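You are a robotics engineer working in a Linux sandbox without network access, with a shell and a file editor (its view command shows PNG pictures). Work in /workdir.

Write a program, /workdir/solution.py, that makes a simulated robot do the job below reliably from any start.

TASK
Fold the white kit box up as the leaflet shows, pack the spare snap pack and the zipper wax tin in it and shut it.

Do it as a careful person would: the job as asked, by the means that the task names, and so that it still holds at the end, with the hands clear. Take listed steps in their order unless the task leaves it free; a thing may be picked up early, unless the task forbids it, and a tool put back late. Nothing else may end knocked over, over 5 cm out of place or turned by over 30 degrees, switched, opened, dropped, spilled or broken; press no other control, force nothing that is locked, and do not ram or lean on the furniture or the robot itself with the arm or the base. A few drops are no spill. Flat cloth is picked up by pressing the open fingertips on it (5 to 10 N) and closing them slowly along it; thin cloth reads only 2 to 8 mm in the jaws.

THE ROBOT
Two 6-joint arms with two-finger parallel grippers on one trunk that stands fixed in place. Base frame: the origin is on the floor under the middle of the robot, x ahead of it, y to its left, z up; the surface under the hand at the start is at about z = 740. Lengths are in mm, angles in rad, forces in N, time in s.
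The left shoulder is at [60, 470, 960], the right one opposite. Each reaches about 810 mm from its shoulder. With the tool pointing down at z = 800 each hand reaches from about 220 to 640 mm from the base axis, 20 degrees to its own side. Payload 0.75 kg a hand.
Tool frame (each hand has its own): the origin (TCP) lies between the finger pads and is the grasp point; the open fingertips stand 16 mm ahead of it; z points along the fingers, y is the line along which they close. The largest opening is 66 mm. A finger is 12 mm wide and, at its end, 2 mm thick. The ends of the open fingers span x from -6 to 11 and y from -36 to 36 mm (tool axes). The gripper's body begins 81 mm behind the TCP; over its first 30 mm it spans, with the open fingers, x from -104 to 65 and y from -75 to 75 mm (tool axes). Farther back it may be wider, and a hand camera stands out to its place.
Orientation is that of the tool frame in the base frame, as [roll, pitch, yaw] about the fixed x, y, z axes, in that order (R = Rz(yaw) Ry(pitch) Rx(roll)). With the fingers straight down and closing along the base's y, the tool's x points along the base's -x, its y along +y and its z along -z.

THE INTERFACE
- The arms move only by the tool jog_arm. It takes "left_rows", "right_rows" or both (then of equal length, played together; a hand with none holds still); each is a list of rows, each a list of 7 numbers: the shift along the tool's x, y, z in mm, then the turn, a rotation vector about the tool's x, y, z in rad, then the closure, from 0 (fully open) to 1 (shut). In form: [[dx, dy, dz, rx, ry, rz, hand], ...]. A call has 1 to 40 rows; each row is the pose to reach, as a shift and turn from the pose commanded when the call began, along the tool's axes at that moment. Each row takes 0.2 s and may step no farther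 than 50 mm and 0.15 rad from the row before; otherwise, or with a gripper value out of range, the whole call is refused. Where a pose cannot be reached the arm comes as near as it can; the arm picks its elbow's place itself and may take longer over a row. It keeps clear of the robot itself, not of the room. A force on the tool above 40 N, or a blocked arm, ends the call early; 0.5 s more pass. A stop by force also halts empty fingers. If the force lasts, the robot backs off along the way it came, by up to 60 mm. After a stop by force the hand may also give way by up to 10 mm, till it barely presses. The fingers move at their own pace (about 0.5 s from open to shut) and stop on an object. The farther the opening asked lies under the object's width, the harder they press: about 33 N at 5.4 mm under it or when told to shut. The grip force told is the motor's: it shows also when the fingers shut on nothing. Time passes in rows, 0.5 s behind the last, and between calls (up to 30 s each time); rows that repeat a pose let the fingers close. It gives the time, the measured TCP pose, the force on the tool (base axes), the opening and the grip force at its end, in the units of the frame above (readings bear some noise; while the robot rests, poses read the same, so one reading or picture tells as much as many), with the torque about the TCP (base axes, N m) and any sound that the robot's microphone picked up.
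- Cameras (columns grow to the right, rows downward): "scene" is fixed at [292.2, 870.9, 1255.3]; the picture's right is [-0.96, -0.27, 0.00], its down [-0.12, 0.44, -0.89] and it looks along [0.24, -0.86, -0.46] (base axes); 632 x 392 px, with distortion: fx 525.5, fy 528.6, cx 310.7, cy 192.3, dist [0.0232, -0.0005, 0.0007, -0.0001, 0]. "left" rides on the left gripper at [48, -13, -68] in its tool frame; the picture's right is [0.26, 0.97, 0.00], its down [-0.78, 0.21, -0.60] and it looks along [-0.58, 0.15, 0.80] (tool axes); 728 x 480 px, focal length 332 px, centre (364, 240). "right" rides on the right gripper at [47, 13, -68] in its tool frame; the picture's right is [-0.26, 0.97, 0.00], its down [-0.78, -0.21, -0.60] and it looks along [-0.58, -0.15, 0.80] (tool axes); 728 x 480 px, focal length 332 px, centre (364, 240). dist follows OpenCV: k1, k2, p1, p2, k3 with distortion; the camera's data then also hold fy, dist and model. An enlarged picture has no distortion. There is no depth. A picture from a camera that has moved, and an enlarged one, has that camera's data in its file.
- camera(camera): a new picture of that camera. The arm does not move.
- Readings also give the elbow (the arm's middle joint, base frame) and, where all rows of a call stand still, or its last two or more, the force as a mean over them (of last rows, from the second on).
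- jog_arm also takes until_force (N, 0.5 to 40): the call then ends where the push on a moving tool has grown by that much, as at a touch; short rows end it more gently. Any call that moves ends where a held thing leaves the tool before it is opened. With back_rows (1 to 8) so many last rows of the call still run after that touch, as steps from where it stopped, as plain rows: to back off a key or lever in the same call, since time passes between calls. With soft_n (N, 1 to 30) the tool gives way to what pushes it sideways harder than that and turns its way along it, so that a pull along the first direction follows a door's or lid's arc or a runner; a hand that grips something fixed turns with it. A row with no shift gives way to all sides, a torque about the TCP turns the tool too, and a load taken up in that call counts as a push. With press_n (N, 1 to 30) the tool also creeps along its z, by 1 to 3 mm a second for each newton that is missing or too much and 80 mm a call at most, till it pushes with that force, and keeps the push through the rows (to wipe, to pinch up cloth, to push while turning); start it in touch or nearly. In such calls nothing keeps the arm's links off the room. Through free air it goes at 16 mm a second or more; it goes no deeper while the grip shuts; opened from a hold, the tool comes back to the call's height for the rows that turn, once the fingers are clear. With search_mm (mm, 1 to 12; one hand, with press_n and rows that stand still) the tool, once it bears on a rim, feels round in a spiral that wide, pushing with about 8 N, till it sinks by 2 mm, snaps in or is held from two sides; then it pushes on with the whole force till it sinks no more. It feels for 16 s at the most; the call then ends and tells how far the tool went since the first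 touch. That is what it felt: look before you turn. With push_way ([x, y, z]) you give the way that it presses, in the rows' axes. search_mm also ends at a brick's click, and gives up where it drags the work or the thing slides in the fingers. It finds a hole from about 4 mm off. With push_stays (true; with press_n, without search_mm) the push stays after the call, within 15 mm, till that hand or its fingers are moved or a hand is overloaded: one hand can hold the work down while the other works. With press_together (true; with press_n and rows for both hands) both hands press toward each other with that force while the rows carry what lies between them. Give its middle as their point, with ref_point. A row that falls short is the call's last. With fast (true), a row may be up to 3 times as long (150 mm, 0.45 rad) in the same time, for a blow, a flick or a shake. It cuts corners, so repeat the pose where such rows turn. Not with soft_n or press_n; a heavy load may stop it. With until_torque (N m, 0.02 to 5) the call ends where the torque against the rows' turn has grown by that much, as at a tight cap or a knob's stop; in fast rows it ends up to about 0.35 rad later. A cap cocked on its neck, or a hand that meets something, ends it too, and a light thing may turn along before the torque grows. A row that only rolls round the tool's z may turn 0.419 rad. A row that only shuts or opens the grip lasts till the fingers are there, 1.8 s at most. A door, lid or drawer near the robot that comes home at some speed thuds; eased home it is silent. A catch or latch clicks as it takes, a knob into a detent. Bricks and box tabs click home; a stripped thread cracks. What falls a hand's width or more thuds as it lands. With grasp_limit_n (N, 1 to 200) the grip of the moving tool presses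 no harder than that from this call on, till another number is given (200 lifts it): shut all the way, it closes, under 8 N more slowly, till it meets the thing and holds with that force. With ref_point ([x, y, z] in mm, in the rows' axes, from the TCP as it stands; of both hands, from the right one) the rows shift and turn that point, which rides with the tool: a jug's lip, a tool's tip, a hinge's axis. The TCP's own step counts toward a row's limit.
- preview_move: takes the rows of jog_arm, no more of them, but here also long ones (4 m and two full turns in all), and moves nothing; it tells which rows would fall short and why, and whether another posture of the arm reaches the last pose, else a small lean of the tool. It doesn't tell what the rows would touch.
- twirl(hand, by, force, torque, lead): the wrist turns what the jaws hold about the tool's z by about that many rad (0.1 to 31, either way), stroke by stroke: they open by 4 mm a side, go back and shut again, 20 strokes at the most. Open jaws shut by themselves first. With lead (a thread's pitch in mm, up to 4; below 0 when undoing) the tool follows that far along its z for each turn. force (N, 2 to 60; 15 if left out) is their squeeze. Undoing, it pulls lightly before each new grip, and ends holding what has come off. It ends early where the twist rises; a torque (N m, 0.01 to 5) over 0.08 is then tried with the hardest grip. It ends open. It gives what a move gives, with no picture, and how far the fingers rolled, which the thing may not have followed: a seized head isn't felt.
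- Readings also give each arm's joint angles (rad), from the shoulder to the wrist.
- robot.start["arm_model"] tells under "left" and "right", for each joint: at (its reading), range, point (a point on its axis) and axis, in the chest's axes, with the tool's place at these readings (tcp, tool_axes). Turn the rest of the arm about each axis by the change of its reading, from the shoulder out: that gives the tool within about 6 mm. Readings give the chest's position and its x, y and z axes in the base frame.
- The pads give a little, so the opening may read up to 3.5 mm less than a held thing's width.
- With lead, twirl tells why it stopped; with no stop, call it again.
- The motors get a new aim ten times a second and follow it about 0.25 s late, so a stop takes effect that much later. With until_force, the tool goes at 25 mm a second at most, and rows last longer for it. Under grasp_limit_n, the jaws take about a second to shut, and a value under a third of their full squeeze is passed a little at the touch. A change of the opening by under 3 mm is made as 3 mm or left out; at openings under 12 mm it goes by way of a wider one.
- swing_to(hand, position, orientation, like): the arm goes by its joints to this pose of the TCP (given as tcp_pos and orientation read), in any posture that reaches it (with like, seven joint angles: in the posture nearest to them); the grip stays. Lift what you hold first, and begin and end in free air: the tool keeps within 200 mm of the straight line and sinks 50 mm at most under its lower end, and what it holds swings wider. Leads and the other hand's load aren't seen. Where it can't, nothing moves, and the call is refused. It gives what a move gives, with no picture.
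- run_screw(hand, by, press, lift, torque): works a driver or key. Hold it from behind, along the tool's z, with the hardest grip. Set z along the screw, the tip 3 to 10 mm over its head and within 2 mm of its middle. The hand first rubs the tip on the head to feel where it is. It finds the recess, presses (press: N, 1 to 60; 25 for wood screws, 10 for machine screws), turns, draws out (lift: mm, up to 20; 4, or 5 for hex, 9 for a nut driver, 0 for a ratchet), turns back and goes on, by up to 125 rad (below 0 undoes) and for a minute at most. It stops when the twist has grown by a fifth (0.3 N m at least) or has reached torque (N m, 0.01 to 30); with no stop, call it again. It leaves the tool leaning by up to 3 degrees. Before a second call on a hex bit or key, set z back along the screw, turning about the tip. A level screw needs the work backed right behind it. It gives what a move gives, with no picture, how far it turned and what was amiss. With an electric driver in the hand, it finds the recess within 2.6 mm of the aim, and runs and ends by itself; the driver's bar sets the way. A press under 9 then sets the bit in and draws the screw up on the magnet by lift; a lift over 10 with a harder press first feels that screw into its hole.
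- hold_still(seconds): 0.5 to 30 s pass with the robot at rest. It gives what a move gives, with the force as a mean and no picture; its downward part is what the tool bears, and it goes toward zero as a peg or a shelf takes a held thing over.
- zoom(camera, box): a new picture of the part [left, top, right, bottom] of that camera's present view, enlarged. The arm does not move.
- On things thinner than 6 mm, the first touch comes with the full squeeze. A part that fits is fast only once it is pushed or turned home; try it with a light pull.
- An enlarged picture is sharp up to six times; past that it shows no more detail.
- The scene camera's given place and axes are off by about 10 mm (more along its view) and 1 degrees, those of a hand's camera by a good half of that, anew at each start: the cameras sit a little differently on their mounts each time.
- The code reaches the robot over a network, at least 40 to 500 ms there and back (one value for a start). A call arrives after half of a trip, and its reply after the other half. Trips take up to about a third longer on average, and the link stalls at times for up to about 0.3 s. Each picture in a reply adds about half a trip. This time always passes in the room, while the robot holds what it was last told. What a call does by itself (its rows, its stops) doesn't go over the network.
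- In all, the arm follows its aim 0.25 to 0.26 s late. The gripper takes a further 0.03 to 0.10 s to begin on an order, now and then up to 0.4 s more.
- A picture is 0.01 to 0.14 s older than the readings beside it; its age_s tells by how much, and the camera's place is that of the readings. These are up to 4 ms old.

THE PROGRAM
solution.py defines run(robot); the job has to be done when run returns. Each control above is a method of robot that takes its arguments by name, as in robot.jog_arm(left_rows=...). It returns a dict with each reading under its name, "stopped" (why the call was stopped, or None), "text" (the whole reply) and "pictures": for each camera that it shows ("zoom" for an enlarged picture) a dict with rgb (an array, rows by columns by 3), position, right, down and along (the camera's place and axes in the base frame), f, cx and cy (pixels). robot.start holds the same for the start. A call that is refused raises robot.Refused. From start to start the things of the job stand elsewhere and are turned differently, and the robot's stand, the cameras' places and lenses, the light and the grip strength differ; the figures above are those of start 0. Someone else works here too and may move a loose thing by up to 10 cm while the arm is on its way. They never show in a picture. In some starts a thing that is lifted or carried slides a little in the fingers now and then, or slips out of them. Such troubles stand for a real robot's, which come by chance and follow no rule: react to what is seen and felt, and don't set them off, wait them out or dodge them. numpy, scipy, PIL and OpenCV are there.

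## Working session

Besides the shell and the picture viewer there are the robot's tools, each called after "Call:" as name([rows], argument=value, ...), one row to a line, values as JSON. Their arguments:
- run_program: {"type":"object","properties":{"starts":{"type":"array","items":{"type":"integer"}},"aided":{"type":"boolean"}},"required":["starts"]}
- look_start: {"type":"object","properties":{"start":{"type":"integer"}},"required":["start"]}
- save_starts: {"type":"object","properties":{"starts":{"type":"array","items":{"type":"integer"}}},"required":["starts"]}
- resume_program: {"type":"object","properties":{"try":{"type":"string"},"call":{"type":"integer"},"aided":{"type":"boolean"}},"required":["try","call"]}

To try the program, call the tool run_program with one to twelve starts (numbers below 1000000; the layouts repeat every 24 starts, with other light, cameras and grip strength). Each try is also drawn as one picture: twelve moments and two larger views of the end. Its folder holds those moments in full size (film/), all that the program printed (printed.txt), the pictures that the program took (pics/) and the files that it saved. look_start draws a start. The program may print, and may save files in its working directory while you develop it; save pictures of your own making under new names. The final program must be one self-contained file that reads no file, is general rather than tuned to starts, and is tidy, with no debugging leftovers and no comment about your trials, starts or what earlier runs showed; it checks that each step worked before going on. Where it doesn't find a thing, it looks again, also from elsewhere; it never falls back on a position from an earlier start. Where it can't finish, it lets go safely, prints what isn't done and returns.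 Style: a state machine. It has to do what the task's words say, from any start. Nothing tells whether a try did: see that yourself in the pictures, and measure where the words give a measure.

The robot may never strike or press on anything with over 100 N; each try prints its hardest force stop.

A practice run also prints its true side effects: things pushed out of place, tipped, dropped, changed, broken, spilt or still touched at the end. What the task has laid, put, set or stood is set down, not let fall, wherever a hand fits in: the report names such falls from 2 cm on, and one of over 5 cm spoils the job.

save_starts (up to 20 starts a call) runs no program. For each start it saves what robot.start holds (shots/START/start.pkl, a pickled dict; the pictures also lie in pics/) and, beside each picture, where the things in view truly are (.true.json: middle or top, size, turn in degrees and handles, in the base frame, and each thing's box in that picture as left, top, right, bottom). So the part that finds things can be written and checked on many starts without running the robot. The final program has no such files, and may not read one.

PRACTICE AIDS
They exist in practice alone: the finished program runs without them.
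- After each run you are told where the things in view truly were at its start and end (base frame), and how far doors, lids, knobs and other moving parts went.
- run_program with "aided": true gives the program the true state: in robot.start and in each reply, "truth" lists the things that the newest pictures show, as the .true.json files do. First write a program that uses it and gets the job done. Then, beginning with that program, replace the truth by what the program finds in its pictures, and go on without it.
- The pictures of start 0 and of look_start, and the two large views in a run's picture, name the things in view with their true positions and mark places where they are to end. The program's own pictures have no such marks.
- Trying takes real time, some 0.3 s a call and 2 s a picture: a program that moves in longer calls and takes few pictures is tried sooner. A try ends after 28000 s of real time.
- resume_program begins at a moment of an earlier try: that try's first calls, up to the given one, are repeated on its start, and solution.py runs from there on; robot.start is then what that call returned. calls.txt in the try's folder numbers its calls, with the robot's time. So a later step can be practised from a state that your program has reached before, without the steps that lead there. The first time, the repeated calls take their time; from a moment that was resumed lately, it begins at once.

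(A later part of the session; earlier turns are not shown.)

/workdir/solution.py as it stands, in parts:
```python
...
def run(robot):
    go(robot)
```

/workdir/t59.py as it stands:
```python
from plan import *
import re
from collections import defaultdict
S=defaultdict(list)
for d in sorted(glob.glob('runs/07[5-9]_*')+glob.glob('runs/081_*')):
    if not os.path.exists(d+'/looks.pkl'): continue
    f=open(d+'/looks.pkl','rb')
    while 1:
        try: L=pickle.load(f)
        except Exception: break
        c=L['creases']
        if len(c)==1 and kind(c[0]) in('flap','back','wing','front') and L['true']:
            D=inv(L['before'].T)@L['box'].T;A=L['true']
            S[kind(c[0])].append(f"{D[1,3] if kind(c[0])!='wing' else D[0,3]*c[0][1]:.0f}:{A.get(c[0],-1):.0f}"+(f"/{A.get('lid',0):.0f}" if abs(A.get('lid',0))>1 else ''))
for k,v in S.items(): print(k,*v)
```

Call:
run_program(starts=[720004,720007,720018,720000,720016,720012,720009,720021,720001,720006], aided=true)

```text
start 720004: the program ran to its end; ended at 1235 s after 586 calls; force stops 1, the hardest at 40 N; side effects: none; picture: runs/089_start720004/film.png
truly, at the start (base frame, mm): white kit box middle [414.0, 114.0, 741.0], turned 136.0 degrees; spare snap pack middle [573.0, -359.0, 749.0], turned -75.0 degrees; white kit box inside top [413.0, 113.0, 743.0], turned 136.0 degrees; zipper wax tin middle [341.0, -246.0, 749.0], turned -121.0 degrees; white kit box right side middle [332.0, 194.0, 741.0], turned to 0.0 degrees (shut 90.0, open 0.0); white kit box front wall middle [480.0, 182.0, 741.0], turned to -0.0 degrees (shut 90.0, open 0.0); white kit box back wall middle [349.0, 46.0, 741.0], turned to -0.0 degrees (shut 90.0, open 0.0); white kit box right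 front ear middle [396.0, 260.0, 741.0], turned to -0.0 degrees (shut 90.0, open 0.0); white kit box right back ear middle [268.0, 127.0, 741.0], turned to 0.0 degrees (shut 90.0, open 0.0); white kit box wall top middle [501.0, 205.0, 741.0], turned to -0.0 degrees (shut 90.0, open 0.0); white kit box inner wall middle [522.0, 226.0, 741.0], turned to -0.0 degrees (shut 90.0, open 0.0); white kit box left side middle [497.0, 35.0, 741.0], turned to -0.0 degrees (shut 90.0, open 0.0); white kit box left front ear middle [561.0, 102.0, 741.0], turned to -0.0 degrees (shut 90.0, open 0.0); white kit box left back ear middle [432.0, -31.0, 741.0], turned to 0.0 degrees (shut 90.0, open 0.0); white kit box lid middle [287.0, -18.0, 741.0], turned to -0.0 degrees (shut 90.0, open 0.0); white kit box right lid wing middle [211.0, 51.0, 741.0], turned to 0.0 degrees (shut 90.0, open 0.0)
truly, at the end (base frame, mm): white kit box middle [390.0, -65.0, 741.0], turned 22.0 degrees; white kit box wall top middle [413.0, -124.0, 797.0], turned to 90.0 degrees (shut 90.0, open 0.0); white kit box left front ear middle [360.0, -145.0, 769.0], turned to 89.6 degrees (shut 90.0, open 0.0); white kit box left lid wing middle [314.0, -90.0, 775.0], turned to 97.3 degrees (shut 90.0, open 0.0); white kit box left side middle [309.0, -97.0, 769.0], turned to 89.6 degrees (shut 90.0, open 0.0); white kit box front wall middle [414.0, -127.0, 769.0], turned to 89.5 degrees (shut 90.0, open 0.0); white kit box lid flap middle [410.0, -117.0, 771.0], turned to 86.6 degrees (shut 90.0, open 0.0); white kit box inner wall middle [412.0, -121.0, 769.0], turned to 89.2 degrees (shut 90.0, open 0.0); white kit box lid middle [387.0, -59.0, 795.0], turned to 93.2 degrees (shut 90.0, open 0.0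); white kit box back wall middle [365.0, -2.0, 769.0], turned to 87.8 degrees (shut 90.0, open 0.0); white kit box right side middle [470.0, -33.0, 769.0], turned to 90.4 degrees (shut 90.0, open 0.0); blue window panel middle [385.0, 565.0, 753.0], turned -90.0 degrees; kit box leaflet middle [720.0, 190.0, 873.0], turned -85.0 degrees
truly, parts that move: white kit box right side turns from 90 (shut) to 0 (open) degrees: 0 at the start, 0 to 152.1 on the way, 90.4 at the end; white kit box front wall turns from 90 (shut) to 0 (open) degrees: -0 at the start, -0.2 to 90.4 on the way, 89.5 at the end; white kit box back wall turns from 90 (shut) to 0 (open) degrees: -0 at the start, -3.8 to 90.5 on the way, 87.8 at the end; white kit box right front ear turns from 90 (shut) to 0 (open) degrees: -0 at the start, -49 to 156.4 on the way, 89.6 at the end; white kit box right back ear turns from 90 (shut) to 0 (open) degrees: 0 at the start, -49 to 160.7 on the way, 89.5 at the end; white kit box wall top turns from 90 (shut) to 0 (open) degrees: -0 at the start, -0 to 97.7 on the way, 90 at the end; white kit box inner wall turns from 90 (shut) to 0 (open) degrees: -0 at the start, -0 to 100.6 on the way, 89.2 at the end; white kit box left side turns from 90 (shut) to 0 (open) degrees: -0 at the start, -0 to 149.5 on the way, 89.6 at the end

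start 720007: the program ran to its end; ended at 1097 s after 588 calls; force stops 0; side effects: none; picture: runs/089_start720007/film.png
truly, at the start (base frame, mm): white kit box middle [447.0, -22.0, 741.0], turned 21.0 degrees; spare snap pack middle [451.0, -281.0, 749.0], turned -133.0 degrees; white kit box inside top [447.0, -20.0, 743.0], turned 21.0 degrees; zipper wax tin middle [341.0, -242.0, 749.0], turned 56.0 degrees; white kit box left back ear middle [308.0, 25.0, 741.0], turned to 0.0 degrees (shut 90.0, open 0.0); white kit box back wall middle [414.0, 66.0, 741.0], turned to -0.0 degrees (shut 90.0, open 0.0); white kit box left lid wing middle [286.0, 116.0, 741.0], turned to 0.0 degrees (shut 90.0, open 0.0); white kit box lid middle [382.0, 150.0, 741.0], turned to 0.0 degrees (shut 90.0, open 0.0); white kit box left side middle [340.0, -62.0, 741.0], turned to 0.0 degrees (shut 90.0, open 0.0); white kit box lid flap middle [353.0, 229.0, 741.0], turned to 0.0 degrees (shut 90.0, open 0.0); white kit box right lid wing middle [477.0, 189.0, 741.0], turned to 0.0 degrees (shut 90.0, open 0.0); white kit box right back ear middle [521.0, 105.0, 741.0], turned to 0.0 degrees (shut 90.0, open 0.0); white kit box right side middle [554.0, 19.0, 741.0], turned to 0.0 degrees (shut 90.0, open 0.0); white kit box left front ear middle [373.0, -149.0, 741.0], turned to -0.0 degrees (shut 90.0, open 0.0); white kit box front wall middle [480.0, -110.0, 741.0], turned to -0.0 degrees (shut 90.0, open 0.0); white kit box inner wall middle [502.0, -167.0, 741.0], turned to -0.0 degrees (shut 90.0, open 0.0)
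truly, at the end (base frame, mm): white kit box middle [387.0, -57.0, 741.0], turned 21.0 degrees; white kit box wall top middle [410.0, -117.0, 797.0], turned to 89.0 degrees (shut 90.0, open 0.0); white kit box front wall middle [411.0, -120.0, 769.0], turned to 89.5 degrees (shut 90.0, open 0.0); white kit box inner wall middle [409.0, -113.0, 769.0], turned to 90.3 degrees (shut 90.0, open 0.0); white kit box left side middle [307.0, -88.0, 769.0], turned to 89.8 degrees (shut 90.0, open 0.0); white kit box left lid wing middle [311.0, -81.0, 773.0], turned to 96.5 degrees (shut 90.0, open 0.0); white kit box lid flap middle [407.0, -109.0, 767.0], turned to 84.6 degrees (shut 90.0, open 0.0); white kit box lid middle [385.0, -51.0, 793.0], turned to 95.2 degrees (shut 90.0, open 0.0); white kit box back wall middle [363.0, 6.0, 769.0], turned to 87.9 degrees (shut 90.0, open 0.0); white kit box right side middle [468.0, -26.0, 769.0], turned to 89.8 degrees (shut 90.0, open 0.0); kit box leaflet middle [718.0, 166.0, 873.0], turned -88.0 degrees; blue window panel middle [385.0, 565.0, 753.0], turned -90.0 degrees
truly, parts that move: white kit box left back ear turns from 90 (shut) to 0 (open) degrees: 0 at the start, -46.2 to 159.6 on the way, 89.5 at the end; white kit box back wall turns from 90 (shut) to 0 (open) degrees: -0 at the start, -2 to 90.5 on the way, 87.9 at the end; white kit box left lid wing turns from 90 (shut) to 0 (open) degrees: 0 at the start, 0 to 165.2 on the way, 96.5 at the end; white kit box lid turns from 90 (shut) to 0 (open) degrees: 0 at the start, 0 to 95.2 on the way, 95.2 at the end; white kit box left side turns from 90 (shut) to 0 (open) degrees: 0 at the start, 0 to 151.4 on the way, 89.8 at the end; white kit box lid flap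 turns from 90 (shut) to 0 (open) degrees: 0 at the start, 0 to 111.8 on the way, 84.6 at the end; white kit box right lid wing turns from 90 (shut) to 0 (open) degrees: 0 at the start, 0 to 167.5 on the way, 97.6 at the end; white kit box right back ear turns from 90 (shut) to 0 (open) degrees: 0 at the start, -28.1 to 158.3 on the way, 89.5 at the end

start 720018: the program ran to its end; ended at 1221 s after 554 calls; force stops 0; side effects: none; picture: runs/089_start720018/film.png
truly, at the start (base frame, mm): white kit box middle [465.0, 27.0, 741.0], turned 9.0 degrees; spare snap pack middle [661.0, -192.0, 749.0], turned 100.0 degrees; white kit box inside top [464.0, 29.0, 743.0], turned 9.0 degrees; zipper wax tin middle [526.0, -216.0, 749.0], turned 169.0 degrees; white kit box left back ear middle [338.0, 101.0, 741.0], turned to 0.0 degrees (shut 90.0, open 0.0); white kit box left side middle [352.0, 9.0, 741.0], turned to 0.0 degrees (shut 90.0, open 0.0); white kit box back wall middle [450.0, 120.0, 741.0], turned to -0.0 degrees (shut 90.0, open 0.0); white kit box left lid wing middle [335.0, 195.0, 741.0], turned to 0.0 degrees (shut 90.0, open 0.0); white kit box left front ear middle [366.0, -82.0, 741.0], turned to -0.0 degrees (shut 90.0, open 0.0); white kit box lid middle [437.0, 208.0, 741.0], turned to 0.0 degrees (shut 90.0, open 0.0); white kit box inner wall middle [488.0, -127.0, 741.0], turned to -0.0 degrees (shut 90.0, open 0.0); white kit box front wall middle [479.0, -66.0, 741.0], turned to -0.0 degrees (shut 90.0, open 0.0); white kit box wall top middle [484.0, -97.0, 741.0], turned to -0.0 degrees (shut 90.0, open 0.0); white kit box right back ear middle [563.0, 136.0, 741.0], turned to 0.0 degrees (shut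 90.0, open 0.0); white kit box lid flap middle [424.0, 291.0, 741.0], turned to 0.0 degrees (shut 90.0, open 0.0); white kit box right side middle [577.0, 44.0, 741.0], turned to 0.0 degrees (shut 90.0, open 0.0)
truly, at the end (base frame, mm): white kit box middle [438.0, -59.0, 741.0], turned 21.0 degrees; white kit box left front ear middle [408.0, -139.0, 769.0], turned to 89.6 degrees (shut 90.0, open 0.0); white kit box wall top middle [462.0, -118.0, 797.0], turned to 89.3 degrees (shut 90.0, open 0.0); white kit box left side middle [358.0, -91.0, 769.0], turned to 89.8 degrees (shut 90.0, open 0.0); white kit box left lid wing middle [362.0, -84.0, 773.0], turned to 94.8 degrees (shut 90.0, open 0.0); white kit box front wall middle [463.0, -122.0, 769.0], turned to 89.5 degrees (shut 90.0, open 0.0); white kit box inner wall middle [460.0, -115.0, 769.0], turned to 89.9 degrees (shut 90.0, open 0.0); white kit box lid middle [436.0, -53.0, 793.0], turned to 95.2 degrees (shut 90.0, open 0.0); white kit box lid flap middle [459.0, -111.0, 767.0], turned to 84.6 degrees (shut 90.0, open 0.0); white kit box right front ear middle [515.0, -97.0, 769.0], turned to 89.6 degrees (shut 90.0, open 0.0); white kit box back wall middle [414.0, 4.0, 769.0], turned to 87.9 degrees (shut 90.0, open 0.0); white kit box right back ear middle [468.0, 21.0, 769.0], turned to 89.5 degrees (shut 90.0, open 0.0); white kit box right lid wing middle [510.0, -25.0, 773.0], turned to 97.0 degrees (shut 90.0, open 0.0); white kit box right side middle [519.0, -28.0, 769.0], turned to 90.0 degrees (shut 90.0, open 0.0)
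truly, parts that move: white kit box left back ear turns from 90 (shut) to 0 (open) degrees: 0 at the start, -39.1 to 159.1 on the way, 89.5 at the end; white kit box left side turns from 90 (shut) to 0 (open) degrees: 0 at the start, 0 to 149.6 on the way, 89.8 at the end; white kit box back wall turns from 90 (shut) to 0 (open) degrees: -0 at the start, -1.7 to 90.6 on the way, 87.9 at the end; white kit box left lid wing turns from 90 (shut) to 0 (open) degrees: 0 at the start, 0 to 161.9 on the way, 94.8 at the end; white kit box left front ear turns from 90 (shut) to 0 (open) degrees: -0 at the start, -39.2 to 159.7 on the way, 89.6 at the end; white kit box lid turns from 90 (shut) to 0 (open) degrees: 0 at the start, -0.1 to 95.2 on the way, 95.2 at the end; white kit box inner wall turns from 90 (shut) to 0 (open) degrees: -0 at the start, -0 to 106.7 on the way, 89.9 at the end; white kit box front wall turns from 90 (shut) to 0 (open) degrees: -0 at the start, -0.2 to 90.4 on the way, 89.5 at the end

start 720000: the program ran to its end; ended at 1047 s after 531 calls; force stops 0; side effects: none; picture: runs/089_start720000/film.png
truly, at the start (base frame, mm): white kit box middle [441.0, 39.0, 741.0], turned -12.0 degrees; spare snap pack middle [490.0, -372.0, 749.0], turned -129.0 degrees; white kit box inside top [441.0, 41.0, 743.0], turned -12.0 degrees; zipper wax tin middle [464.0, -247.0, 749.0], turned -159.0 degrees; white kit box left side middle [329.0, 63.0, 741.0], turned to -0.0 degrees (shut 90.0, open 0.0); white kit box left back ear middle [348.0, 153.0, 741.0], turned to 0.0 degrees (shut 90.0, open 0.0); white kit box left front ear middle [310.0, -28.0, 741.0], turned to -0.0 degrees (shut 90.0, open 0.0); white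 kit box back wall middle [460.0, 132.0, 741.0], turned to -0.0 degrees (shut 90.0, open 0.0); white kit box front wall middle [421.0, -53.0, 741.0], turned to -0.0 degrees (shut 90.0, open 0.0); white kit box inner wall middle [409.0, -113.0, 741.0], turned to -0.0 degrees (shut 90.0, open 0.0); white kit box left lid wing middle [378.0, 243.0, 741.0], turned to 0.0 degrees (shut 90.0, open 0.0); white kit box wall top middle [415.0, -83.0, 741.0], turned to -0.0 degrees (shut 90.0, open 0.0); white kit box lid middle [478.0, 219.0, 741.0], turned to 0.0 degrees (shut 90.0, open 0.0); white kit box right side middle [552.0, 16.0, 741.0], turned to 0.0 degrees (shut 90.0, open 0.0); white kit box right back ear middle [571.0, 107.0, 741.0], turned to 0.0 degrees (shut 90.0, open 0.0); white kit box right front ear middle [533.0, -74.0, 741.0], turned to -0.0 degrees (shut 90.0, open 0.0)
truly, at the end (base frame, mm): white kit box middle [436.0, -67.0, 741.0], turned 21.0 degrees; white kit box wall top middle [459.0, -127.0, 796.0], turned to 91.0 degrees (shut 90.0, open 0.0); white kit box left side middle [356.0, -99.0, 769.0], turned to 89.9 degrees (shut 90.0, open 0.0); white kit box left lid wing middle [360.0, -91.0, 773.0], turned to 95.3 degrees (shut 90.0, open 0.0); white kit box front wall middle [460.0, -130.0, 769.0], turned to 89.5 degrees (shut 90.0, open 0.0); white kit box inner wall middle [458.0, -123.0, 769.0], turned to 88.3 degrees (shut 90.0, open 0.0); white kit box lid middle [434.0, -61.0, 793.0], turned to 95.2 degrees (shut 90.0, open 0.0); white kit box lid flap middle [456.0, -119.0, 767.0], turned to 84.6 degrees (shut 90.0, open 0.0); white kit box back wall middle [412.0, -4.0, 769.0], turned to 87.9 degrees (shut 90.0, open 0.0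); white kit box right side middle [517.0, -36.0, 769.0], turned to 90.0 degrees (shut 90.0, open 0.0)
truly, parts that move: white kit box left side turns from 90 (shut) to 0 (open) degrees: -0 at the start, -0 to 147 on the way, 89.9 at the end; white kit box left back ear turns from 90 (shut) to 0 (open) degrees: 0 at the start, -27.9 to 158.5 on the way, 89.5 at the end; white kit box left front ear turns from 90 (shut) to 0 (open) degrees: -0 at the start, -27.9 to 159.9 on the way, 89.6 at the end; white kit box back wall turns from 90 (shut) to 0 (open) degrees: -0 at the start, -2 to 90.6 on the way, 87.9 at the end; white kit box front wall turns from 90 (shut) to 0 (open) degrees: -0 at the start, -0.2 to 90.4 on the way, 89.5 at the end; white kit box inner wall turns from 90 (shut) to 0 (open) degrees: -0 at the start, -0 to 100.2 on the way, 88.3 at the end; white kit box left lid wing turns from 90 (shut) to 0 (open) degrees: 0 at the start, 0 to 163.6 on the way, 95.3 at the end; white kit box wall top turns from 90 (shut) to 0 (open) degrees: -0 at the start, -0 to 97 on the way, 91 at the end

start 720016: the program ran to its end; ended at 1246 s after 638 calls; force stops 0; side effects: none; picture: runs/089_start720016/film.png
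truly, at the start (base frame, mm): white kit box middle [424.0, 148.0, 741.0], turned 150.0 degrees; spare snap pack middle [529.0, -242.0, 749.0], turned 49.0 degrees; white kit box inside top [423.0, 147.0, 743.0], turned 150.0 degrees; zipper wax tin middle [436.0, -319.0, 749.0], turned 28.0 degrees; white kit box right back ear middle [279.0, 126.0, 741.0], turned to 0.0 degrees (shut 90.0, open 0.0); white kit box back wall middle [377.0, 67.0, 741.0], turned to 0.0 degrees (shut 90.0, open 0.0); white kit box right side middle [326.0, 206.0, 741.0], turned to -0.0 degrees (shut 90.0, open 0.0); white kit box right lid wing middle [242.0, 39.0, 741.0], turned to 0.0 degrees (shut 90.0, open 0.0); white kit box lid middle [332.0, -10.0, 741.0], turned to 0.0 degrees (shut 90.0, open 0.0); white kit box right front ear middle [372.0, 285.0, 741.0], turned to -0.0 degrees (shut 90.0, open 0.0); white kit box front wall middle [472.0, 229.0, 741.0], turned to -0.0 degrees (shut 90.0, open 0.0); white kit box left back ear middle [476.0, 11.0, 741.0], turned to 0.0 degrees (shut 90.0, open 0.0); white kit box left side middle [523.0, 90.0, 741.0], turned to -0.0 degrees (shut 90.0, open 0.0); white kit box wall top middle [487.0, 256.0, 741.0], turned to -0.0 degrees (shut 90.0, open 0.0); white kit box left lid wing middle [419.0, -64.0, 741.0], turned to 0.0 degrees (shut 90.0, open 0.0); white kit box lid flap middle [289.0, -83.0, 741.0], turned to -0.0 degrees (shut 90.0, open 0.0)
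truly, at the end (base frame, mm): white kit box middle [391.0, -65.0, 741.0], turned 21.0 degrees; white kit box wall top middle [414.0, -124.0, 797.0], turned to 89.8 degrees (shut 90.0, open 0.0); white kit box left lid wing middle [315.0, -89.0, 775.0], turned to 98.1 degrees (shut 90.0, open 0.0); white kit box front wall middle [415.0, -127.0, 769.0], turned to 89.5 degrees (shut 90.0, open 0.0); white kit box left side middle [310.0, -96.0, 769.0], turned to 90.2 degrees (shut 90.0, open 0.0); white kit box inner wall middle [412.0, -121.0, 769.0], turned to 89.5 degrees (shut 90.0, open 0.0); white kit box lid flap middle [411.0, -117.0, 770.0], turned to 86.3 degrees (shut 90.0, open 0.0); white kit box lid middle [388.0, -59.0, 795.0], turned to 93.6 degrees (shut 90.0, open 0.0); white kit box right front ear middle [467.0, -104.0, 769.0], turned to 89.6 degrees (shut 90.0, open 0.0); white kit box back wall middle [367.0, -2.0, 769.0], turned to 87.9 degrees (shut 90.0, open 0.0); white kit box right lid wing middle [463.0, -32.0, 775.0], turned to 97.6 degrees (shut 90.0, open 0.0); white kit box right back ear middle [422.0, 14.0, 769.0], turned to 91.5 degrees (shut 90.0, open 0.0); white kit box right side middle [472.0, -34.0, 769.0], turned to 90.1 degrees (shut 90.0, open 0.0); kit box leaflet middle [713.0, 258.0, 873.0], turned -87.0 degrees
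truly, parts that move: white kit box right back ear turns from 90 (shut) to 0 (open) degrees: 0 at the start, -50 to 157.3 on the way, 91.5 at the end; white kit box back wall turns from 90 (shut) to 0 (open) degrees: 0 at the start, -1.9 to 90.5 on the way, 87.9 at the end; white kit box right side turns from 90 (shut) to 0 (open) degrees: -0 at the start, -0 to 152.4 on the way, 90.1 at the end; white kit box right lid wing turns from 90 (shut) to 0 (open) degrees: 0 at the start, 0 to 166.4 on the way, 97.6 at the end; white kit box lid turns from 90 (shut) to 0 (open) degrees: 0 at the start, 0 to 93.6 on the way, 93.6 at the end; white kit box right front ear turns from 90 (shut) to 0 (open) degrees: -0 at the start, -50.1 to 158.5 on the way, 89.6 at the end; white kit box front wall turns from 90 (shut) to 0 (open) degrees: -0 at the start, -0.2 to 90.4 on the way, 89.5 at the end; white kit box left back ear turns from 90 (shut) to 0 (open) degrees: 0 at the start, -64.2 to 161.5 on the way, 93.1 at the end

start 720012: the program ran to its end; ended at 1223 s after 595 calls; force stops 0; side effects: none; picture: runs/089_start720012/film.png
truly, at the start (base frame, mm): white kit box middle [410.0, 29.0, 741.0], turned 11.0 degrees; spare snap pack middle [527.0, -258.0, 749.0], turned -147.0 degrees; white kit box inside top [410.0, 31.0, 743.0], turned 11.0 degrees; zipper wax tin middle [430.0, -288.0, 749.0], turned -105.0 degrees; white kit box left side middle [298.0, 7.0, 741.0], turned to -0.0 degrees (shut 90.0, open 0.0); white kit box left back ear middle [280.0, 98.0, 741.0], turned to 0.0 degrees (shut 90.0, open 0.0); white kit box back wall middle [391.0, 122.0, 741.0], turned to -0.0 degrees (shut 90.0, open 0.0); white kit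 box left front ear middle [316.0, -84.0, 741.0], turned to -0.0 degrees (shut 90.0, open 0.0); white kit box front wall middle [429.0, -63.0, 741.0], turned to -0.0 degrees (shut 90.0, open 0.0); white kit box left lid wing middle [273.0, 192.0, 741.0], turned to 0.0 degrees (shut 90.0, open 0.0); white kit box lid middle [374.0, 209.0, 741.0], turned to 0.0 degrees (shut 90.0, open 0.0); white kit box wall top middle [435.0, -93.0, 741.0], turned to -0.0 degrees (shut 90.0, open 0.0); white kit box right side middle [522.0, 52.0, 741.0], turned to 0.0 degrees (shut 90.0, open 0.0); white kit box right back ear middle [503.0, 143.0, 741.0], turned to 0.0 degrees (shut 90.0, open 0.0); white kit box inner wall middle [441.0, -123.0, 741.0], turned to -0.0 degrees (shut 90.0, open 0.0); white kit box right lid wing middle [474.0, 232.0, 741.0], turned to 0.0 degrees (shut 90.0, open 0.0)
truly, at the end (base frame, mm): white kit box middle [386.0, -52.0, 741.0], turned 21.0 degrees; white kit box wall top middle [408.0, -111.0, 797.0], turned to 89.0 degrees (shut 90.0, open 0.0); white kit box front wall middle [409.0, -115.0, 769.0], turned to 89.5 degrees (shut 90.0, open 0.0); white kit box inner wall middle [407.0, -108.0, 769.0], turned to 90.3 degrees (shut 90.0, open 0.0); white kit box lid flap middle [405.0, -104.0, 767.0], turned to 84.6 degrees (shut 90.0, open 0.0); white kit box left side middle [305.0, -82.0, 769.0], turned to 90.4 degrees (shut 90.0, open 0.0); white kit box left lid wing middle [309.0, -75.0, 773.0], turned to 96.5 degrees (shut 90.0, open 0.0); white kit box lid middle [383.0, -45.0, 793.0], turned to 95.2 degrees (shut 90.0, open 0.0); white kit box right front ear middle [462.0, -91.0, 769.0], turned to 89.6 degrees (shut 90.0, open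 0.0); white kit box back wall middle [362.0, 11.0, 769.0], turned to 87.9 degrees (shut 90.0, open 0.0); white kit box right back ear middle [417.0, 27.0, 769.0], turned to 89.5 degrees (shut 90.0, open 0.0); white kit box right lid wing middle [459.0, -19.0, 773.0], turned to 94.5 degrees (shut 90.0, open 0.0); white kit box right side middle [467.0, -22.0, 769.0], turned to 89.8 degrees (shut 90.0, open 0.0); blue window panel middle [385.0, 565.0, 753.0], turned -90.0 degrees; kit box leaflet middle [725.0, 205.0, 873.0], turned -88.0 degrees
truly, parts that move: white kit box left side turns from 90 (shut) to 0 (open) degrees: -0 at the start, -0 to 155.6 on the way, 90.4 at the end; white kit box left back ear turns from 90 (shut) to 0 (open) degrees: 0 at the start, -60.9 to 161.3 on the way, 92.2 at the end; white kit box back wall turns from 90 (shut) to 0 (open) degrees: -0 at the start, -3.6 to 90.5 on the way, 87.9 at the end; white kit box left front ear turns from 90 (shut) to 0 (open) degrees: -0 at the start, -60.9 to 153.3 on the way, 89.6 at the end; white kit box front wall turns from 90 (shut) to 0 (open) degrees: -0 at the start, -0.3 to 90.4 on the way, 89.5 at the end; white kit box left lid wing turns from 90 (shut) to 0 (open) degrees: 0 at the start, 0 to 165.5 on the way, 96.5 at the end; white kit box lid turns from 90 (shut) to 0 (open) degrees: 0 at the start, -0.1 to 95.2 on the way, 95.2 at the end; white kit box wall top turns from 90 (shut) to 0 (open) degrees: -0 at the start, -0.1 to 97.1 on the way, 89 at the end

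start 720009: the program ran to its end; ended at 1159 s after 577 calls; force stops 0; side effects: none; picture: runs/089_start720009/film.png
truly, at the start (base frame, mm): white kit box middle [453.0, 70.0, 741.0], turned 13.0 degrees; spare snap pack middle [429.0, -223.0, 749.0], turned -169.0 degrees; white kit box inside top [453.0, 72.0, 743.0], turned 13.0 degrees; zipper wax tin middle [336.0, -224.0, 749.0], turned 113.0 degrees; white kit box left back ear middle [322.0, 136.0, 741.0], turned to 0.0 degrees (shut 90.0, open 0.0); white kit box left side middle [342.0, 45.0, 741.0], turned to 0.0 degrees (shut 90.0, open 0.0); white kit box back wall middle [433.0, 162.0, 741.0], turned to -0.0 degrees (shut 90.0, open 0.0); white kit box left lid wing middle [313.0, 229.0, 741.0], turned to 0.0 degrees (shut 90.0, open 0.0); white kit box left front ear middle [362.0, -45.0, 741.0], turned to -0.0 degrees (shut 90.0, open 0.0); white kit box lid middle [414.0, 249.0, 741.0], turned to 0.0 degrees (shut 90.0, open 0.0); white kit box front wall middle [474.0, -22.0, 741.0], turned to -0.0 degrees (shut 90.0, open 0.0); white kit box inner wall middle [487.0, -82.0, 741.0], turned to -0.0 degrees (shut 90.0, open 0.0); white kit box wall top middle [480.0, -52.0, 741.0], turned to -0.0 degrees (shut 90.0, open 0.0); white kit box right back ear middle [545.0, 185.0, 741.0], turned to 0.0 degrees (shut 90.0, open 0.0); white kit box right side middle [565.0, 95.0, 741.0], turned to 0.0 degrees (shut 90.0, open 0.0); white kit box lid flap middle [395.0, 331.0, 741.0], turned to 0.0 degrees (shut 90.0, open 0.0)
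truly, at the end (base frame, mm): white kit box middle [385.0, -62.0, 741.0], turned 21.0 degrees; white kit box wall top middle [407.0, -121.0, 797.0], turned to 89.8 degrees (shut 90.0, open 0.0); white kit box front wall middle [408.0, -124.0, 769.0], turned to 89.5 degrees (shut 90.0, open 0.0); white kit box inner wall middle [406.0, -118.0, 769.0], turned to 89.5 degrees (shut 90.0, open 0.0); white kit box left side middle [304.0, -93.0, 769.0], turned to 90.4 degrees (shut 90.0, open 0.0); white kit box left lid wing middle [309.0, -85.0, 773.0], turned to 98.1 degrees (shut 90.0, open 0.0); white kit box lid flap middle [404.0, -113.0, 767.0], turned to 84.6 degrees (shut 90.0, open 0.0); white kit box lid middle [382.0, -55.0, 793.0], turned to 95.2 degrees (shut 90.0, open 0.0); white kit box back wall middle [361.0, 1.0, 769.0], turned to 87.9 degrees (shut 90.0, open 0.0); white kit box right back ear middle [415.0, 18.0, 769.0], turned to 89.5 degrees (shut 90.0, open 0.0); white kit box right lid wing middle [458.0, -29.0, 773.0], turned to 95.8 degrees (shut 90.0, open 0.0); white kit box right side middle [465.0, -31.0, 769.0], turned to 90.5 degrees (shut 90.0, open 0.0); kit box leaflet middle [732.0, 269.0, 873.0], turned -89.0 degrees
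truly, parts that move: white kit box left back ear turns from 90 (shut) to 0 (open) degrees: 0 at the start, -52.6 to 159.2 on the way, 92 at the end; white kit box left side turns from 90 (shut) to 0 (open) degrees: 0 at the start, 0 to 153.2 on the way, 90.4 at the end; white kit box back wall turns from 90 (shut) to 0 (open) degrees: -0 at the start, -2 to 90.6 on the way, 87.9 at the end; white kit box left lid wing turns from 90 (shut) to 0 (open) degrees: 0 at the start, 0 to 168.2 on the way, 98.1 at the end; white kit box left front ear turns from 90 (shut) to 0 (open) degrees: -0 at the start, -52.6 to 155.4 on the way, 89.6 at the end; white kit box lid turns from 90 (shut) to 0 (open) degrees: 0 at the start, -0.1 to 95.2 on the way, 95.2 at the end; white kit box front wall turns from 90 (shut) to 0 (open) degrees: -0 at the start, -0.2 to 90.4 on the way, 89.5 at the end; white kit box inner wall turns from 90 (shut) to 0 (open) degrees: -0 at the start, -0 to 100.5 on the way, 89.5 at the end

start 720021: the program ran to its end; ended at 1350 s after 557 calls; force stops 0; side effects: none; picture: runs/089_start720021/film.png
truly, at the start (base frame, mm): white kit box middle [441.0, 42.0, 741.0], turned -13.0 degrees; spare snap pack middle [396.0, -218.0, 749.0], turned -30.0 degrees; white kit box inside top [441.0, 43.0, 743.0], turned -13.0 degrees; zipper wax tin middle [664.0, -131.0, 749.0], turned -124.0 degrees; white kit box left back ear middle [351.0, 158.0, 741.0], turned to 0.0 degrees (shut 90.0, open 0.0); white kit box inner wall middle [406.0, -110.0, 741.0], turned to -0.0 degrees (shut 90.0, open 0.0); white kit box left side middle [330.0, 67.0, 741.0], turned to 0.0 degrees (shut 90.0, open 0.0); white kit box wall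 top middle [413.0, -80.0, 741.0], turned to -0.0 degrees (shut 90.0, open 0.0); white kit box back wall middle [462.0, 133.0, 741.0], turned to 0.0 degrees (shut 90.0, open 0.0); white kit box left lid wing middle [383.0, 246.0, 741.0], turned to 0.0 degrees (shut 90.0, open 0.0); white kit box left front ear middle [309.0, -23.0, 741.0], turned to -0.0 degrees (shut 90.0, open 0.0); white kit box right front ear middle [531.0, -74.0, 741.0], turned to -0.0 degrees (shut 90.0, open 0.0); white kit box front wall middle [420.0, -50.0, 741.0], turned to -0.0 degrees (shut 90.0, open 0.0); white kit box lid middle [483.0, 220.0, 741.0], turned to 0.0 degrees (shut 90.0, open 0.0); white kit box right back ear middle [573.0, 106.0, 741.0], turned to 0.0 degrees (shut 90.0, open 0.0); white kit box right side middle [552.0, 16.0, 741.0], turned to 0.0 degrees (shut 90.0, open 0.0)
truly, at the end (base frame, mm): white kit box middle [436.0, -62.0, 741.0], turned 21.0 degrees; white kit box left front ear middle [406.0, -142.0, 769.0], turned to 89.6 degrees (shut 90.0, open 0.0); white kit box wall top middle [459.0, -121.0, 797.0], turned to 89.8 degrees (shut 90.0, open 0.0); white kit box left side middle [355.0, -93.0, 769.0], turned to 89.8 degrees (shut 90.0, open 0.0); white kit box left lid wing middle [359.0, -86.0, 773.0], turned to 94.3 degrees (shut 90.0, open 0.0); white kit box front wall middle [460.0, -124.0, 769.0], turned to 89.5 degrees (shut 90.0, open 0.0); white kit box inner wall middle [458.0, -117.0, 769.0], turned to 89.5 degrees (shut 90.0, open 0.0); white kit box lid middle [434.0, -55.0, 793.0], turned to 95.1 degrees (shut 90.0, open 0.0); white kit box lid flap middle [456.0, -113.0, 767.0], turned to 84.6 degrees (shut 90.0, open 0.0); white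 kit box right front ear middle [512.0, -100.0, 769.0], turned to 89.6 degrees (shut 90.0, open 0.0); white kit box back wall middle [411.0, 1.0, 769.0], turned to 87.9 degrees (shut 90.0, open 0.0); white kit box right back ear middle [466.0, 18.0, 769.0], turned to 89.5 degrees (shut 90.0, open 0.0); white kit box right lid wing middle [508.0, -28.0, 773.0], turned to 99.1 degrees (shut 90.0, open 0.0); white kit box right side middle [517.0, -30.0, 769.0], turned to 89.9 degrees (shut 90.0, open 0.0)
truly, parts that move: white kit box left back ear turns from 90 (shut) to 0 (open) degrees: 0 at the start, -32.3 to 161.5 on the way, 91.6 at the end; white kit box inner wall turns from 90 (shut) to 0 (open) degrees: -0 at the start, -0 to 100.4 on the way, 89.5 at the end; white kit box left side turns from 90 (shut) to 0 (open) degrees: 0 at the start, 0 to 148 on the way, 89.8 at the end; white kit box wall top turns from 90 (shut) to 0 (open) degrees: -0 at the start, -0 to 97.8 on the way, 89.8 at the end; white kit box back wall turns from 90 (shut) to 0 (open) degrees: 0 at the start, -2.5 to 90.5 on the way, 87.9 at the end; white kit box left lid wing turns from 90 (shut) to 0 (open) degrees: 0 at the start, 0 to 161.4 on the way, 94.3 at the end; white kit box left front ear turns from 90 (shut) to 0 (open) degrees: -0 at the start, -32.4 to 159.3 on the way, 89.6 at the end; white kit box right front ear turns from 90 (shut) to 0 (open) degrees: -0 at the start, -47 to 159.8 on the way, 89.6 at the end

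start 720001: the program ran to its end; ended at 1321 s after 589 calls; force stops 2, the hardest at 48 N; side effects: none; picture: runs/089_start720001/film.png
truly, at the start (base frame, mm): white kit box middle [422.0, -42.0, 741.0], turned -14.0 degrees; spare snap pack middle [433.0, -338.0, 749.0], turned -40.0 degrees; white kit box inside top [422.0, -40.0, 743.0], turned -14.0 degrees; zipper wax tin middle [318.0, -262.0, 749.0], turned 31.0 degrees; white kit box left side middle [311.0, -14.0, 741.0], turned to 0.0 degrees (shut 90.0, open 0.0); white kit box left back ear middle [333.0, 76.0, 741.0], turned to 0.0 degrees (shut 90.0, open 0.0); white kit box back wall middle [444.0, 50.0, 741.0], turned to -0.0 degrees (shut 90.0, open 0.0); white kit box left front ear middle [288.0, -104.0, 741.0], turned to -0.0 degrees (shut 90.0, open 0.0); white kit box inner wall middle [384.0, -193.0, 741.0], turned to -0.0 degrees (shut 90.0, open 0.0); white kit box front wall middle [399.0, -133.0, 741.0], turned to -0.0 degrees (shut 90.0, open 0.0); white kit box left lid wing middle [368.0, 164.0, 741.0], turned to 0.0 degrees (shut 90.0, open 0.0); white kit box lid middle [466.0, 136.0, 741.0], turned to 0.0 degrees (shut 90.0, open 0.0); white kit box wall top middle [391.0, -163.0, 741.0], turned to -0.0 degrees (shut 90.0, open 0.0); white kit box right side middle [532.0, -69.0, 741.0], turned to 0.0 degrees (shut 90.0, open 0.0); white kit box right back ear middle [555.0, 20.0, 741.0], turned to 0.0 degrees (shut 90.0, open 0.0); white kit box right front ear middle [510.0, -159.0, 741.0], turned to -0.0 degrees (shut 90.0, open 0.0)
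truly, at the end (base frame, mm): white kit box middle [384.0, -67.0, 741.0], turned 19.0 degrees; white kit box wall top middle [405.0, -127.0, 797.0], turned to 89.8 degrees (shut 90.0, open 0.0); white kit box left front ear middle [351.0, -146.0, 769.0], turned to 89.6 degrees (shut 90.0, open 0.0); white kit box front wall middle [406.0, -130.0, 769.0], turned to 89.5 degrees (shut 90.0, open 0.0); white kit box left side middle [303.0, -96.0, 769.0], turned to 90.3 degrees (shut 90.0, open 0.0); white kit box left lid wing middle [307.0, -89.0, 773.0], turned to 96.0 degrees (shut 90.0, open 0.0); white kit box inner wall middle [404.0, -123.0, 769.0], turned to 89.5 degrees (shut 90.0, open 0.0); white kit box lid flap middle [402.0, -119.0, 767.0], turned to 84.7 degrees (shut 90.0, open 0.0); white kit box lid middle [382.0, -60.0, 793.0], turned to 95.1 degrees (shut 90.0, open 0.0); white kit box right front ear middle [459.0, -108.0, 769.0], turned to 89.6 degrees (shut 90.0, open 0.0); white kit box back wall middle [362.0, -3.0, 769.0], turned to 87.9 degrees (shut 90.0, open 0.0); white kit box right lid wing middle [458.0, -36.0, 773.0], turned to 96.6 degrees (shut 90.0, open 0.0); white kit box right side middle [466.0, -38.0, 769.0], turned to 89.8 degrees (shut 90.0, open 0.0); kit box leaflet middle [708.0, 170.0, 873.0], turned -84.0 degrees; blue window panel middle [385.0, 565.0, 753.0], turned -90.0 degrees
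truly, parts that move: white kit box left side turns from 90 (shut) to 0 (open) degrees: 0 at the start, 0 to 154.9 on the way, 90.3 at the end; white kit box left back ear turns from 90 (shut) to 0 (open) degrees: 0 at the start, -58.7 to 159.8 on the way, 89.5 at the end; white kit box back wall turns from 90 (shut) to 0 (open) degrees: -0 at the start, -2.1 to 90.5 on the way, 87.9 at the end; white kit box left front ear turns from 90 (shut) to 0 (open) degrees: -0 at the start, -58.7 to 156.1 on the way, 89.6 at the end; white kit box inner wall turns from 90 (shut) to 0 (open) degrees: -0 at the start, -0 to 101.7 on the way, 89.5 at the end; white kit box front wall turns from 90 (shut) to 0 (open) degrees: -0 at the start, -0.3 to 90.4 on the way, 89.5 at the end; white kit box left lid wing turns from 90 (shut) to 0 (open) degrees: 0 at the start, 0 to 165.4 on the way, 96 at the end; white kit box lid turns from 90 (shut) to 0 (open) degrees: 0 at the start, -0.2 to 95.2 on the way, 95.1 at the end

start 720006: the program ran to its end; ended at 1123 s after 567 calls; force stops 0; side effects: none; picture: runs/089_start720006/film.png
truly, at the start (base frame, mm): white kit box middle [477.0, -49.0, 741.0], turned 25.0 degrees; spare snap pack middle [430.0, -284.0, 749.0], turned 138.0 degrees; white kit box inside top [476.0, -47.0, 743.0], turned 25.0 degrees; zipper wax tin middle [322.0, -243.0, 749.0], turned 75.0 degrees; sixth portlight turn button middle [349.0, 720.0, 782.0], turned to 0.0 degrees (shut 0.0, open 90.0); blue window panel middle [385.0, 565.0, 753.0], turned -90.0 degrees; eighth portlight turn button middle [471.0, 720.0, 782.0], turned to 0.0 degrees (shut 0.0, open 90.0); bug screen middle [540.0, 590.0, 750.0],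 turned -90.0 degrees; white kit box left front ear middle [413.0, -181.0, 741.0], turned to -0.0 degrees (shut 90.0, open 0.0); white kit box inner wall middle [543.0, -189.0, 741.0], turned to -0.0 degrees (shut 90.0, open 0.0); white kit box wall top middle [530.0, -162.0, 741.0], turned to -0.0 degrees (shut 90.0, open 0.0); white kit box front wall middle [517.0, -134.0, 741.0], turned to -0.0 degrees (shut 90.0, open 0.0); white kit box left side middle [373.0, -97.0, 741.0], turned to 0.0 degrees (shut 90.0, open 0.0)
truly, at the end (base frame, mm): white kit box wall top middle [411.0, -115.0, 797.0], turned to 89.3 degrees (shut 90.0, open 0.0); white kit box front wall middle [412.0, -118.0, 769.0], turned to 89.5 degrees (shut 90.0, open 0.0); white kit box inner wall middle [410.0, -112.0, 769.0], turned to 90.0 degrees (shut 90.0, open 0.0); white kit box left side middle [308.0, -85.0, 769.0], turned to 89.8 degrees (shut 90.0, open 0.0); white kit box left lid wing middle [313.0, -77.0, 773.0], turned to 96.9 degrees (shut 90.0, open 0.0); white kit box lid flap middle [409.0, -107.0, 767.0], turned to 84.8 degrees (shut 90.0, open 0.0); white kit box lid middle [388.0, -49.0, 793.0], turned to 95.0 degrees (shut 90.0, open 0.0); white kit box back wall middle [367.0, 8.0, 769.0], turned to 87.9 degrees (shut 90.0, open 0.0); white kit box left back ear middle [315.0, -15.0, 769.0], turned to 89.6 degrees (shut 90.0, open 0.0); white kit box right side middle [471.0, -26.0, 769.0], turned to 90.3 degrees (shut 90.0, open 0.0); kit box leaflet middle [717.0, 206.0, 873.0], turned -91.0 degrees; blue window panel middle [385.0, 565.0, 753.0], turned -90.0 degrees
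truly, parts that move: sixth portlight turn button turns from 0 (shut) to 90 (open) degrees: 0 at the start, 0 to 0 on the way, 0 at the end; eighth portlight turn button turns from 0 (shut) to 90 (open) degrees: 0 at the start, 0 to 0 on the way, 0 at the end; white kit box left front ear turns from 90 (shut) to 0 (open) degrees: -0 at the start, -39 to 161.7 on the way, 89.6 at the end; white kit box inner wall turns from 90 (shut) to 0 (open) degrees: -0 at the start, -0 to 109.9 on the way, 90 at the end; white kit box wall top turns from 90 (shut) to 0 (open) degrees: -0 at the start, -0 to 96.6 on the way, 89.3 at the end; white kit box front wall turns from 90 (shut) to 0 (open) degrees: -0 at the start, -0.2 to 90.5 on the way, 89.5 at the end; white kit box left side turns from 90 (shut) to 0 (open) degrees: 0 at the start, 0 to 149.6 on the way, 89.8 at the end; white kit box lid flap turns from 90 (shut) to 0 (open) degrees: 0 at the start, 0 to 112.6 on the way, 84.8 at the end
```

```bash
cd /workdir; cat > inc.py <<'E'
"""incidents only: python inc.py runs/X..."""
import sys,re,subprocess,os
out=subprocess.run(['python','brief.py']+sys.argv[1:],capture_output=True,text=True,env=dict(os.environ,W='9000')).stdout
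for l in out.splitlines():
    parts=l.split(' | ');keep=[parts[0]]
    for k,p in enumerate(parts[1:],1):
        q=p.replace("!click, click']",'')
        if '#' in q or '<' in q or '!' in q or '(est' in q or '~box' in q or 'END' in q or 'SEARCH' in q or q.count('CARRY')>2 or (k+1<len(parts) and '#' in parts[k+1].split()[0]): keep.append(p)
    print(' | '.join(keep))
E
python inc.py runs/089_*; sed -i "s/for d in sorted(.*/for d in sys.argv[1:]:/; s/if len(c)==1 and kind/if len(c)<3 and (len(c)==1 or c[0]=='back' and L['true'].get('lid',0)<45) and c and kind/" t59.py; python t59.py runs/089_*
```

```text
089_start720000 | tuckingfla@509 back=91 lid=57 lid=95 flap=85 END done
089_start720001 | side-1@36 SLIDE fit0.08 !stopped in row 22 (right hand): the fo <a finger was stopped.> | gettingonw@72 ~box s-=81 e--=-10 e-+=-9 | side-1#2@81 s-=92 e--=-31 e-+=-31 | takingzipp@478 <the box seems to have been moved.> | gettingonw@481 | takingzipp#2@489 | takingspar@511 !stopped in row 2 (right hand): the for <the spare snap pack is not in the fingers.> | gettingonw#2@518 | takingspar#2@526 | tuckingfla@565 back=90 lid=56 lid=95 flap=85 END done
089_start720004 | side1@115 !stopped in row 22 (right hand): the fo <a finger was stopped.> | gettingonw@130 ~box s+=80 e+-=-10 e++=-10 | side1#2@140 s+=90 e+-=-25 e++=-25 | tuckingfla@564 back=90 lid=58 lid=93 flap=87 END done
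089_start720006 | tuckingfla@541 back=90 lid=56 fit0.55 lid=95 flap=85 END done
089_start720007 | rollingfro@295 !stopped in row 30 (right hand): the he !stopped in row 8 (right hand): the hel front=90 top=79 inner=100 (est top=85) (est inner=95) | tuckingfla@566 back=90 lid=54 lid=95 flap=85 END done
089_start720009 | side1@85 CARRY s+=85 e+-=-10 e++=-10 | side1#2@129 s+=90 e+-=-26 e++=-26 | back@450 back=40 SEARCH | tuckingfla@551 back=90 lid=54 lid=95 flap=85 END done
089_start720012 | side-1@37 SLIDE fit0.05 SLIDE fit0.10 s-=84 e--=-8 e-+=-8 | side-1#2@102 s-=92 e--=-32 e-+=-32 | tuckingfla@572 back=90 lid=55 lid=95 flap=85 END done
089_start720016 | side1@150 CARRY ~box s+=82 (est s+=92) fit0.10 | side1#2@198 s+=90 e+-=-25 e++=-25 | tuckingfla@617 back=90 lid=56 lid=94 flap=86 END done
089_start720018 | tuckingfla@531 back=91 lid=56 lid=95 flap=85 END done
089_start720021 | tuckingfla@535 back=90 lid=57 lid=95 flap=85 END doneTraceback (most recent call last):
  File "/workdir/t59.py", line 12, in <module>
    if len(c)<3 and (len(c)==1 or c[0]=='back' and L['true'].get('lid',0)<45) and c and kind(c[0]) in('flap','back','wing','front') and L['true']:
                                  ~^^^
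IndexError: list index out of range
```

```bash
cd /workdir; sed -i "s/if len(c)<3 and/if c and len(c)<3 and/" t59.py; python t59.py runs/089_*; echo; grep -A9 "^#-- folding ('side', -1) 1" runs/089_start720001/log.txt | tail -6 | cut -c1-260; grep -A16 "^#s-> " runs/089_start720001/log.txt | sed -n 4,16p | cut -c1-260; echo; grep -A12 "^#-- folding ('side', 1) 1" runs/089_start720004/log.txt | cut -c1-260; echo;  grep -A16 "^#-- folding ('side', 1) 1" runs/089_start720016/log.txt | cut -c1-260; echo; grep -A10 "^#-- taking the spare snap pack 1" runs/089_start720001/log.txt | cut -c1-260
```

```text
front 2:44 1:90 0:90 4:44 5:90 -0:90 3:42 2:90 1:90 4:44 6:90 0:90 2:47 1:90 4:45 2:90 0:90 3:45 4:90 0:90 4:44 4:90 -0:90 6:44 3:90 1:90 8:42 2:90 -0:90
wing -2:96 -3:96 -3:97 -5:97 -0:98 -6:98 -3:98 -4:97 1:97 -4:98 2:99 0:96 1:97 -5:95 0:98 -4:98 -1:96 -2:98 -1:95 -1:100
flap -12:54 -5:64 -7:62 -5:60 -6:58 -5:60 -7:60 -5:64 -6:57 -8:58
back -6:40 -10:39 -8:40 -11:40 -8:40 -9:40 -9:39 -5:40 -10:40 -10:40

look #51 t=116  est:  fit 0.08 moved [0. 0. 0.] tilt 0 true-est [ 23.4 -71.8  27.7]
look #56 t=116  est:  fit 0.92 moved [ 1.2 -0.6  0.2] tilt 0 true-est [-7.2 -6.6 -0.5]
    items [-12. -10.] [-9. -7.]
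  holder right [22. 15.] pitch 50
    confirm 496 0.85 [-2.4  1.  -0.2]
    probe gap 66.0 F [ 0.1 -2.1  3.2] err [ 0.   2.5 -0.3]
    items [-12. -10.] [-9. -7.]
  holder right [22. 15.] pitch 50
    confirm 496 0.85 [-2.4  1.  -0.2]
    probe gap 66.0 F [ 0.1 -2.1  3.2] err [ 0.   2.5 -0.3]
  ! 72 ['stopped in row 22 (right hand): the force on the tool passed its limit at 40 N (the readings are from after the stop); the commanded pose is now the measured on']
While raising the sides: a finger was stopped.
#-- getting on with raising the sides 1 call 72
  ~ 75 white kit box [334.0, -25.0, 741.0] -> [345.0, -61.0, 742.0] tilt 0
look #81 t=170 s-=81 e--=-10 e-+=-9 est: s-=80 e--=-9 e-+=-9 fit 0.84 moved [ 10.9 -39.7   6.8] tilt 0 true-est [-4.1 -7.9 -0.3]
    items [-10.  -8.] [-8. -6.]
#== state sides call 81
#-- folding ('side', -1) 2 call 81
  holder right [21. 15.] pitch 58

#-- folding ('side', 1) 1 call 115
  holder left [-24. -10.] pitch 50
    confirm 497 0.93 [-0.2 -0.9 -0. ]
    probe gap 65.9 F [-3.4 -4.6  4. ] err [ 0.1 -0.1 -0.4]
  ! 130 ['stopped in row 22 (right hand): the force on the tool passed its limit at 40 N (the readings are from after the stop); the commanded pose is now the measured on']
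While raising the sides: a finger was stopped.
#-- getting on with raising the sides 1 call 130
  ~ 133 white kit box [325.0, 46.0, 741.0] -> [330.0, 76.0, 742.0] tilt 0
look #140 t=287 s-=87 e--=-18 e-+=-18 s+=80 e+-=-10 e++=-10 est: s+=80 e+-=-9 e++=-9 fit 0.92 moved [ 6.8 33.1 -3.5] tilt 0 true-est [-0.8  0.6  0.5]
    items [ 0. -1.] [ 1. -2.]
#== state sides call 140
#-- folding ('side', 1) 2 call 140
  holder left [ 2. 35.] pitch 50

#-- folding ('side', 1) 1 call 150
#carry [308.  50.] -90
    confirm 463 0.78 [-1.3 -1.  -0.1]
#c-> [308.  49.] -91
look #165 t=299 s-=88 e--=-34 e-+=-34 est:  fit 0.87 moved [ 1.3 -1.2 -0.2] tilt 0 true-est [2.5 0.9 0.5]
    items [1. 2.] [ 5. -3.]
  holder left [-19. -12.] pitch 58
    confirm 494 0.76 [-0.9 -0.4 -0. ]
    probe gap 66.0 F [-5.2 -3.7  2.9] err [-0.6  0.6 -0.2]
  ~ 181 white kit box [312.0, 49.0, 741.0] -> [330.0, 69.0, 741.0] tilt 0
    probe gap 66.0 F [ -4.8 -12.5   7.5] err [ 2.  -0.7  1.7]
look #193 t=356 s-=88 e--=-33 e-+=-33 s+=82 est: s+=92 e+-=9 e++=18 fit 0.10 moved [0. 0. 0.] tilt 0 true-est [19.5 20.9 15.5]
look #198 t=356 s-=88 e--=-33 e-+=-33 s+=82 est: s+=85 e+-=1 e++=-1 fit 0.69 moved [-0.8  0.7 -0. ] tilt 0 true-est [ 5.7  0.2 -0.2]
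    items [2. 0.] [ 10. -12.]
#== state sides call 198
#-- folding ('side', 1) 2 call 198
  holder left [-19.  35.] pitch 66

#-- taking the spare snap pack 1 call 511
    aim True [ 1.5 -5.8  0.3]
  ~ 516 spare snap pack [433.0, -338.0, 749.0] -> [485.0, -313.0, 749.0] tilt 0
  ! 517 ['stopped in row 2 (right hand): the force on the tool passed its limit at 48 N (the readings are from after the stop); the commanded pose is now the measured one']
    probe gap 0.0 F [-1.   0.   3.3] err [ 8.6  5.9 13.6]
While packing the snap pack and the tin: the spare snap pack is not in the fingers.
#-- getting on with packing the snap pack and the tin 2 call 518
look #526 t=1192 front=90 top=90 inner=90 back=39 flap=63 w-=96 w+=97 est:  fit 0.72 moved [ 0.1 -0.4  0.2] tilt 0 true-est [-4.9 -7.8 -0.7]
    items [ -6. -16.] [-7. -9.]
#== state pack call 526
#-- taking the spare snap pack 2 call 526
```

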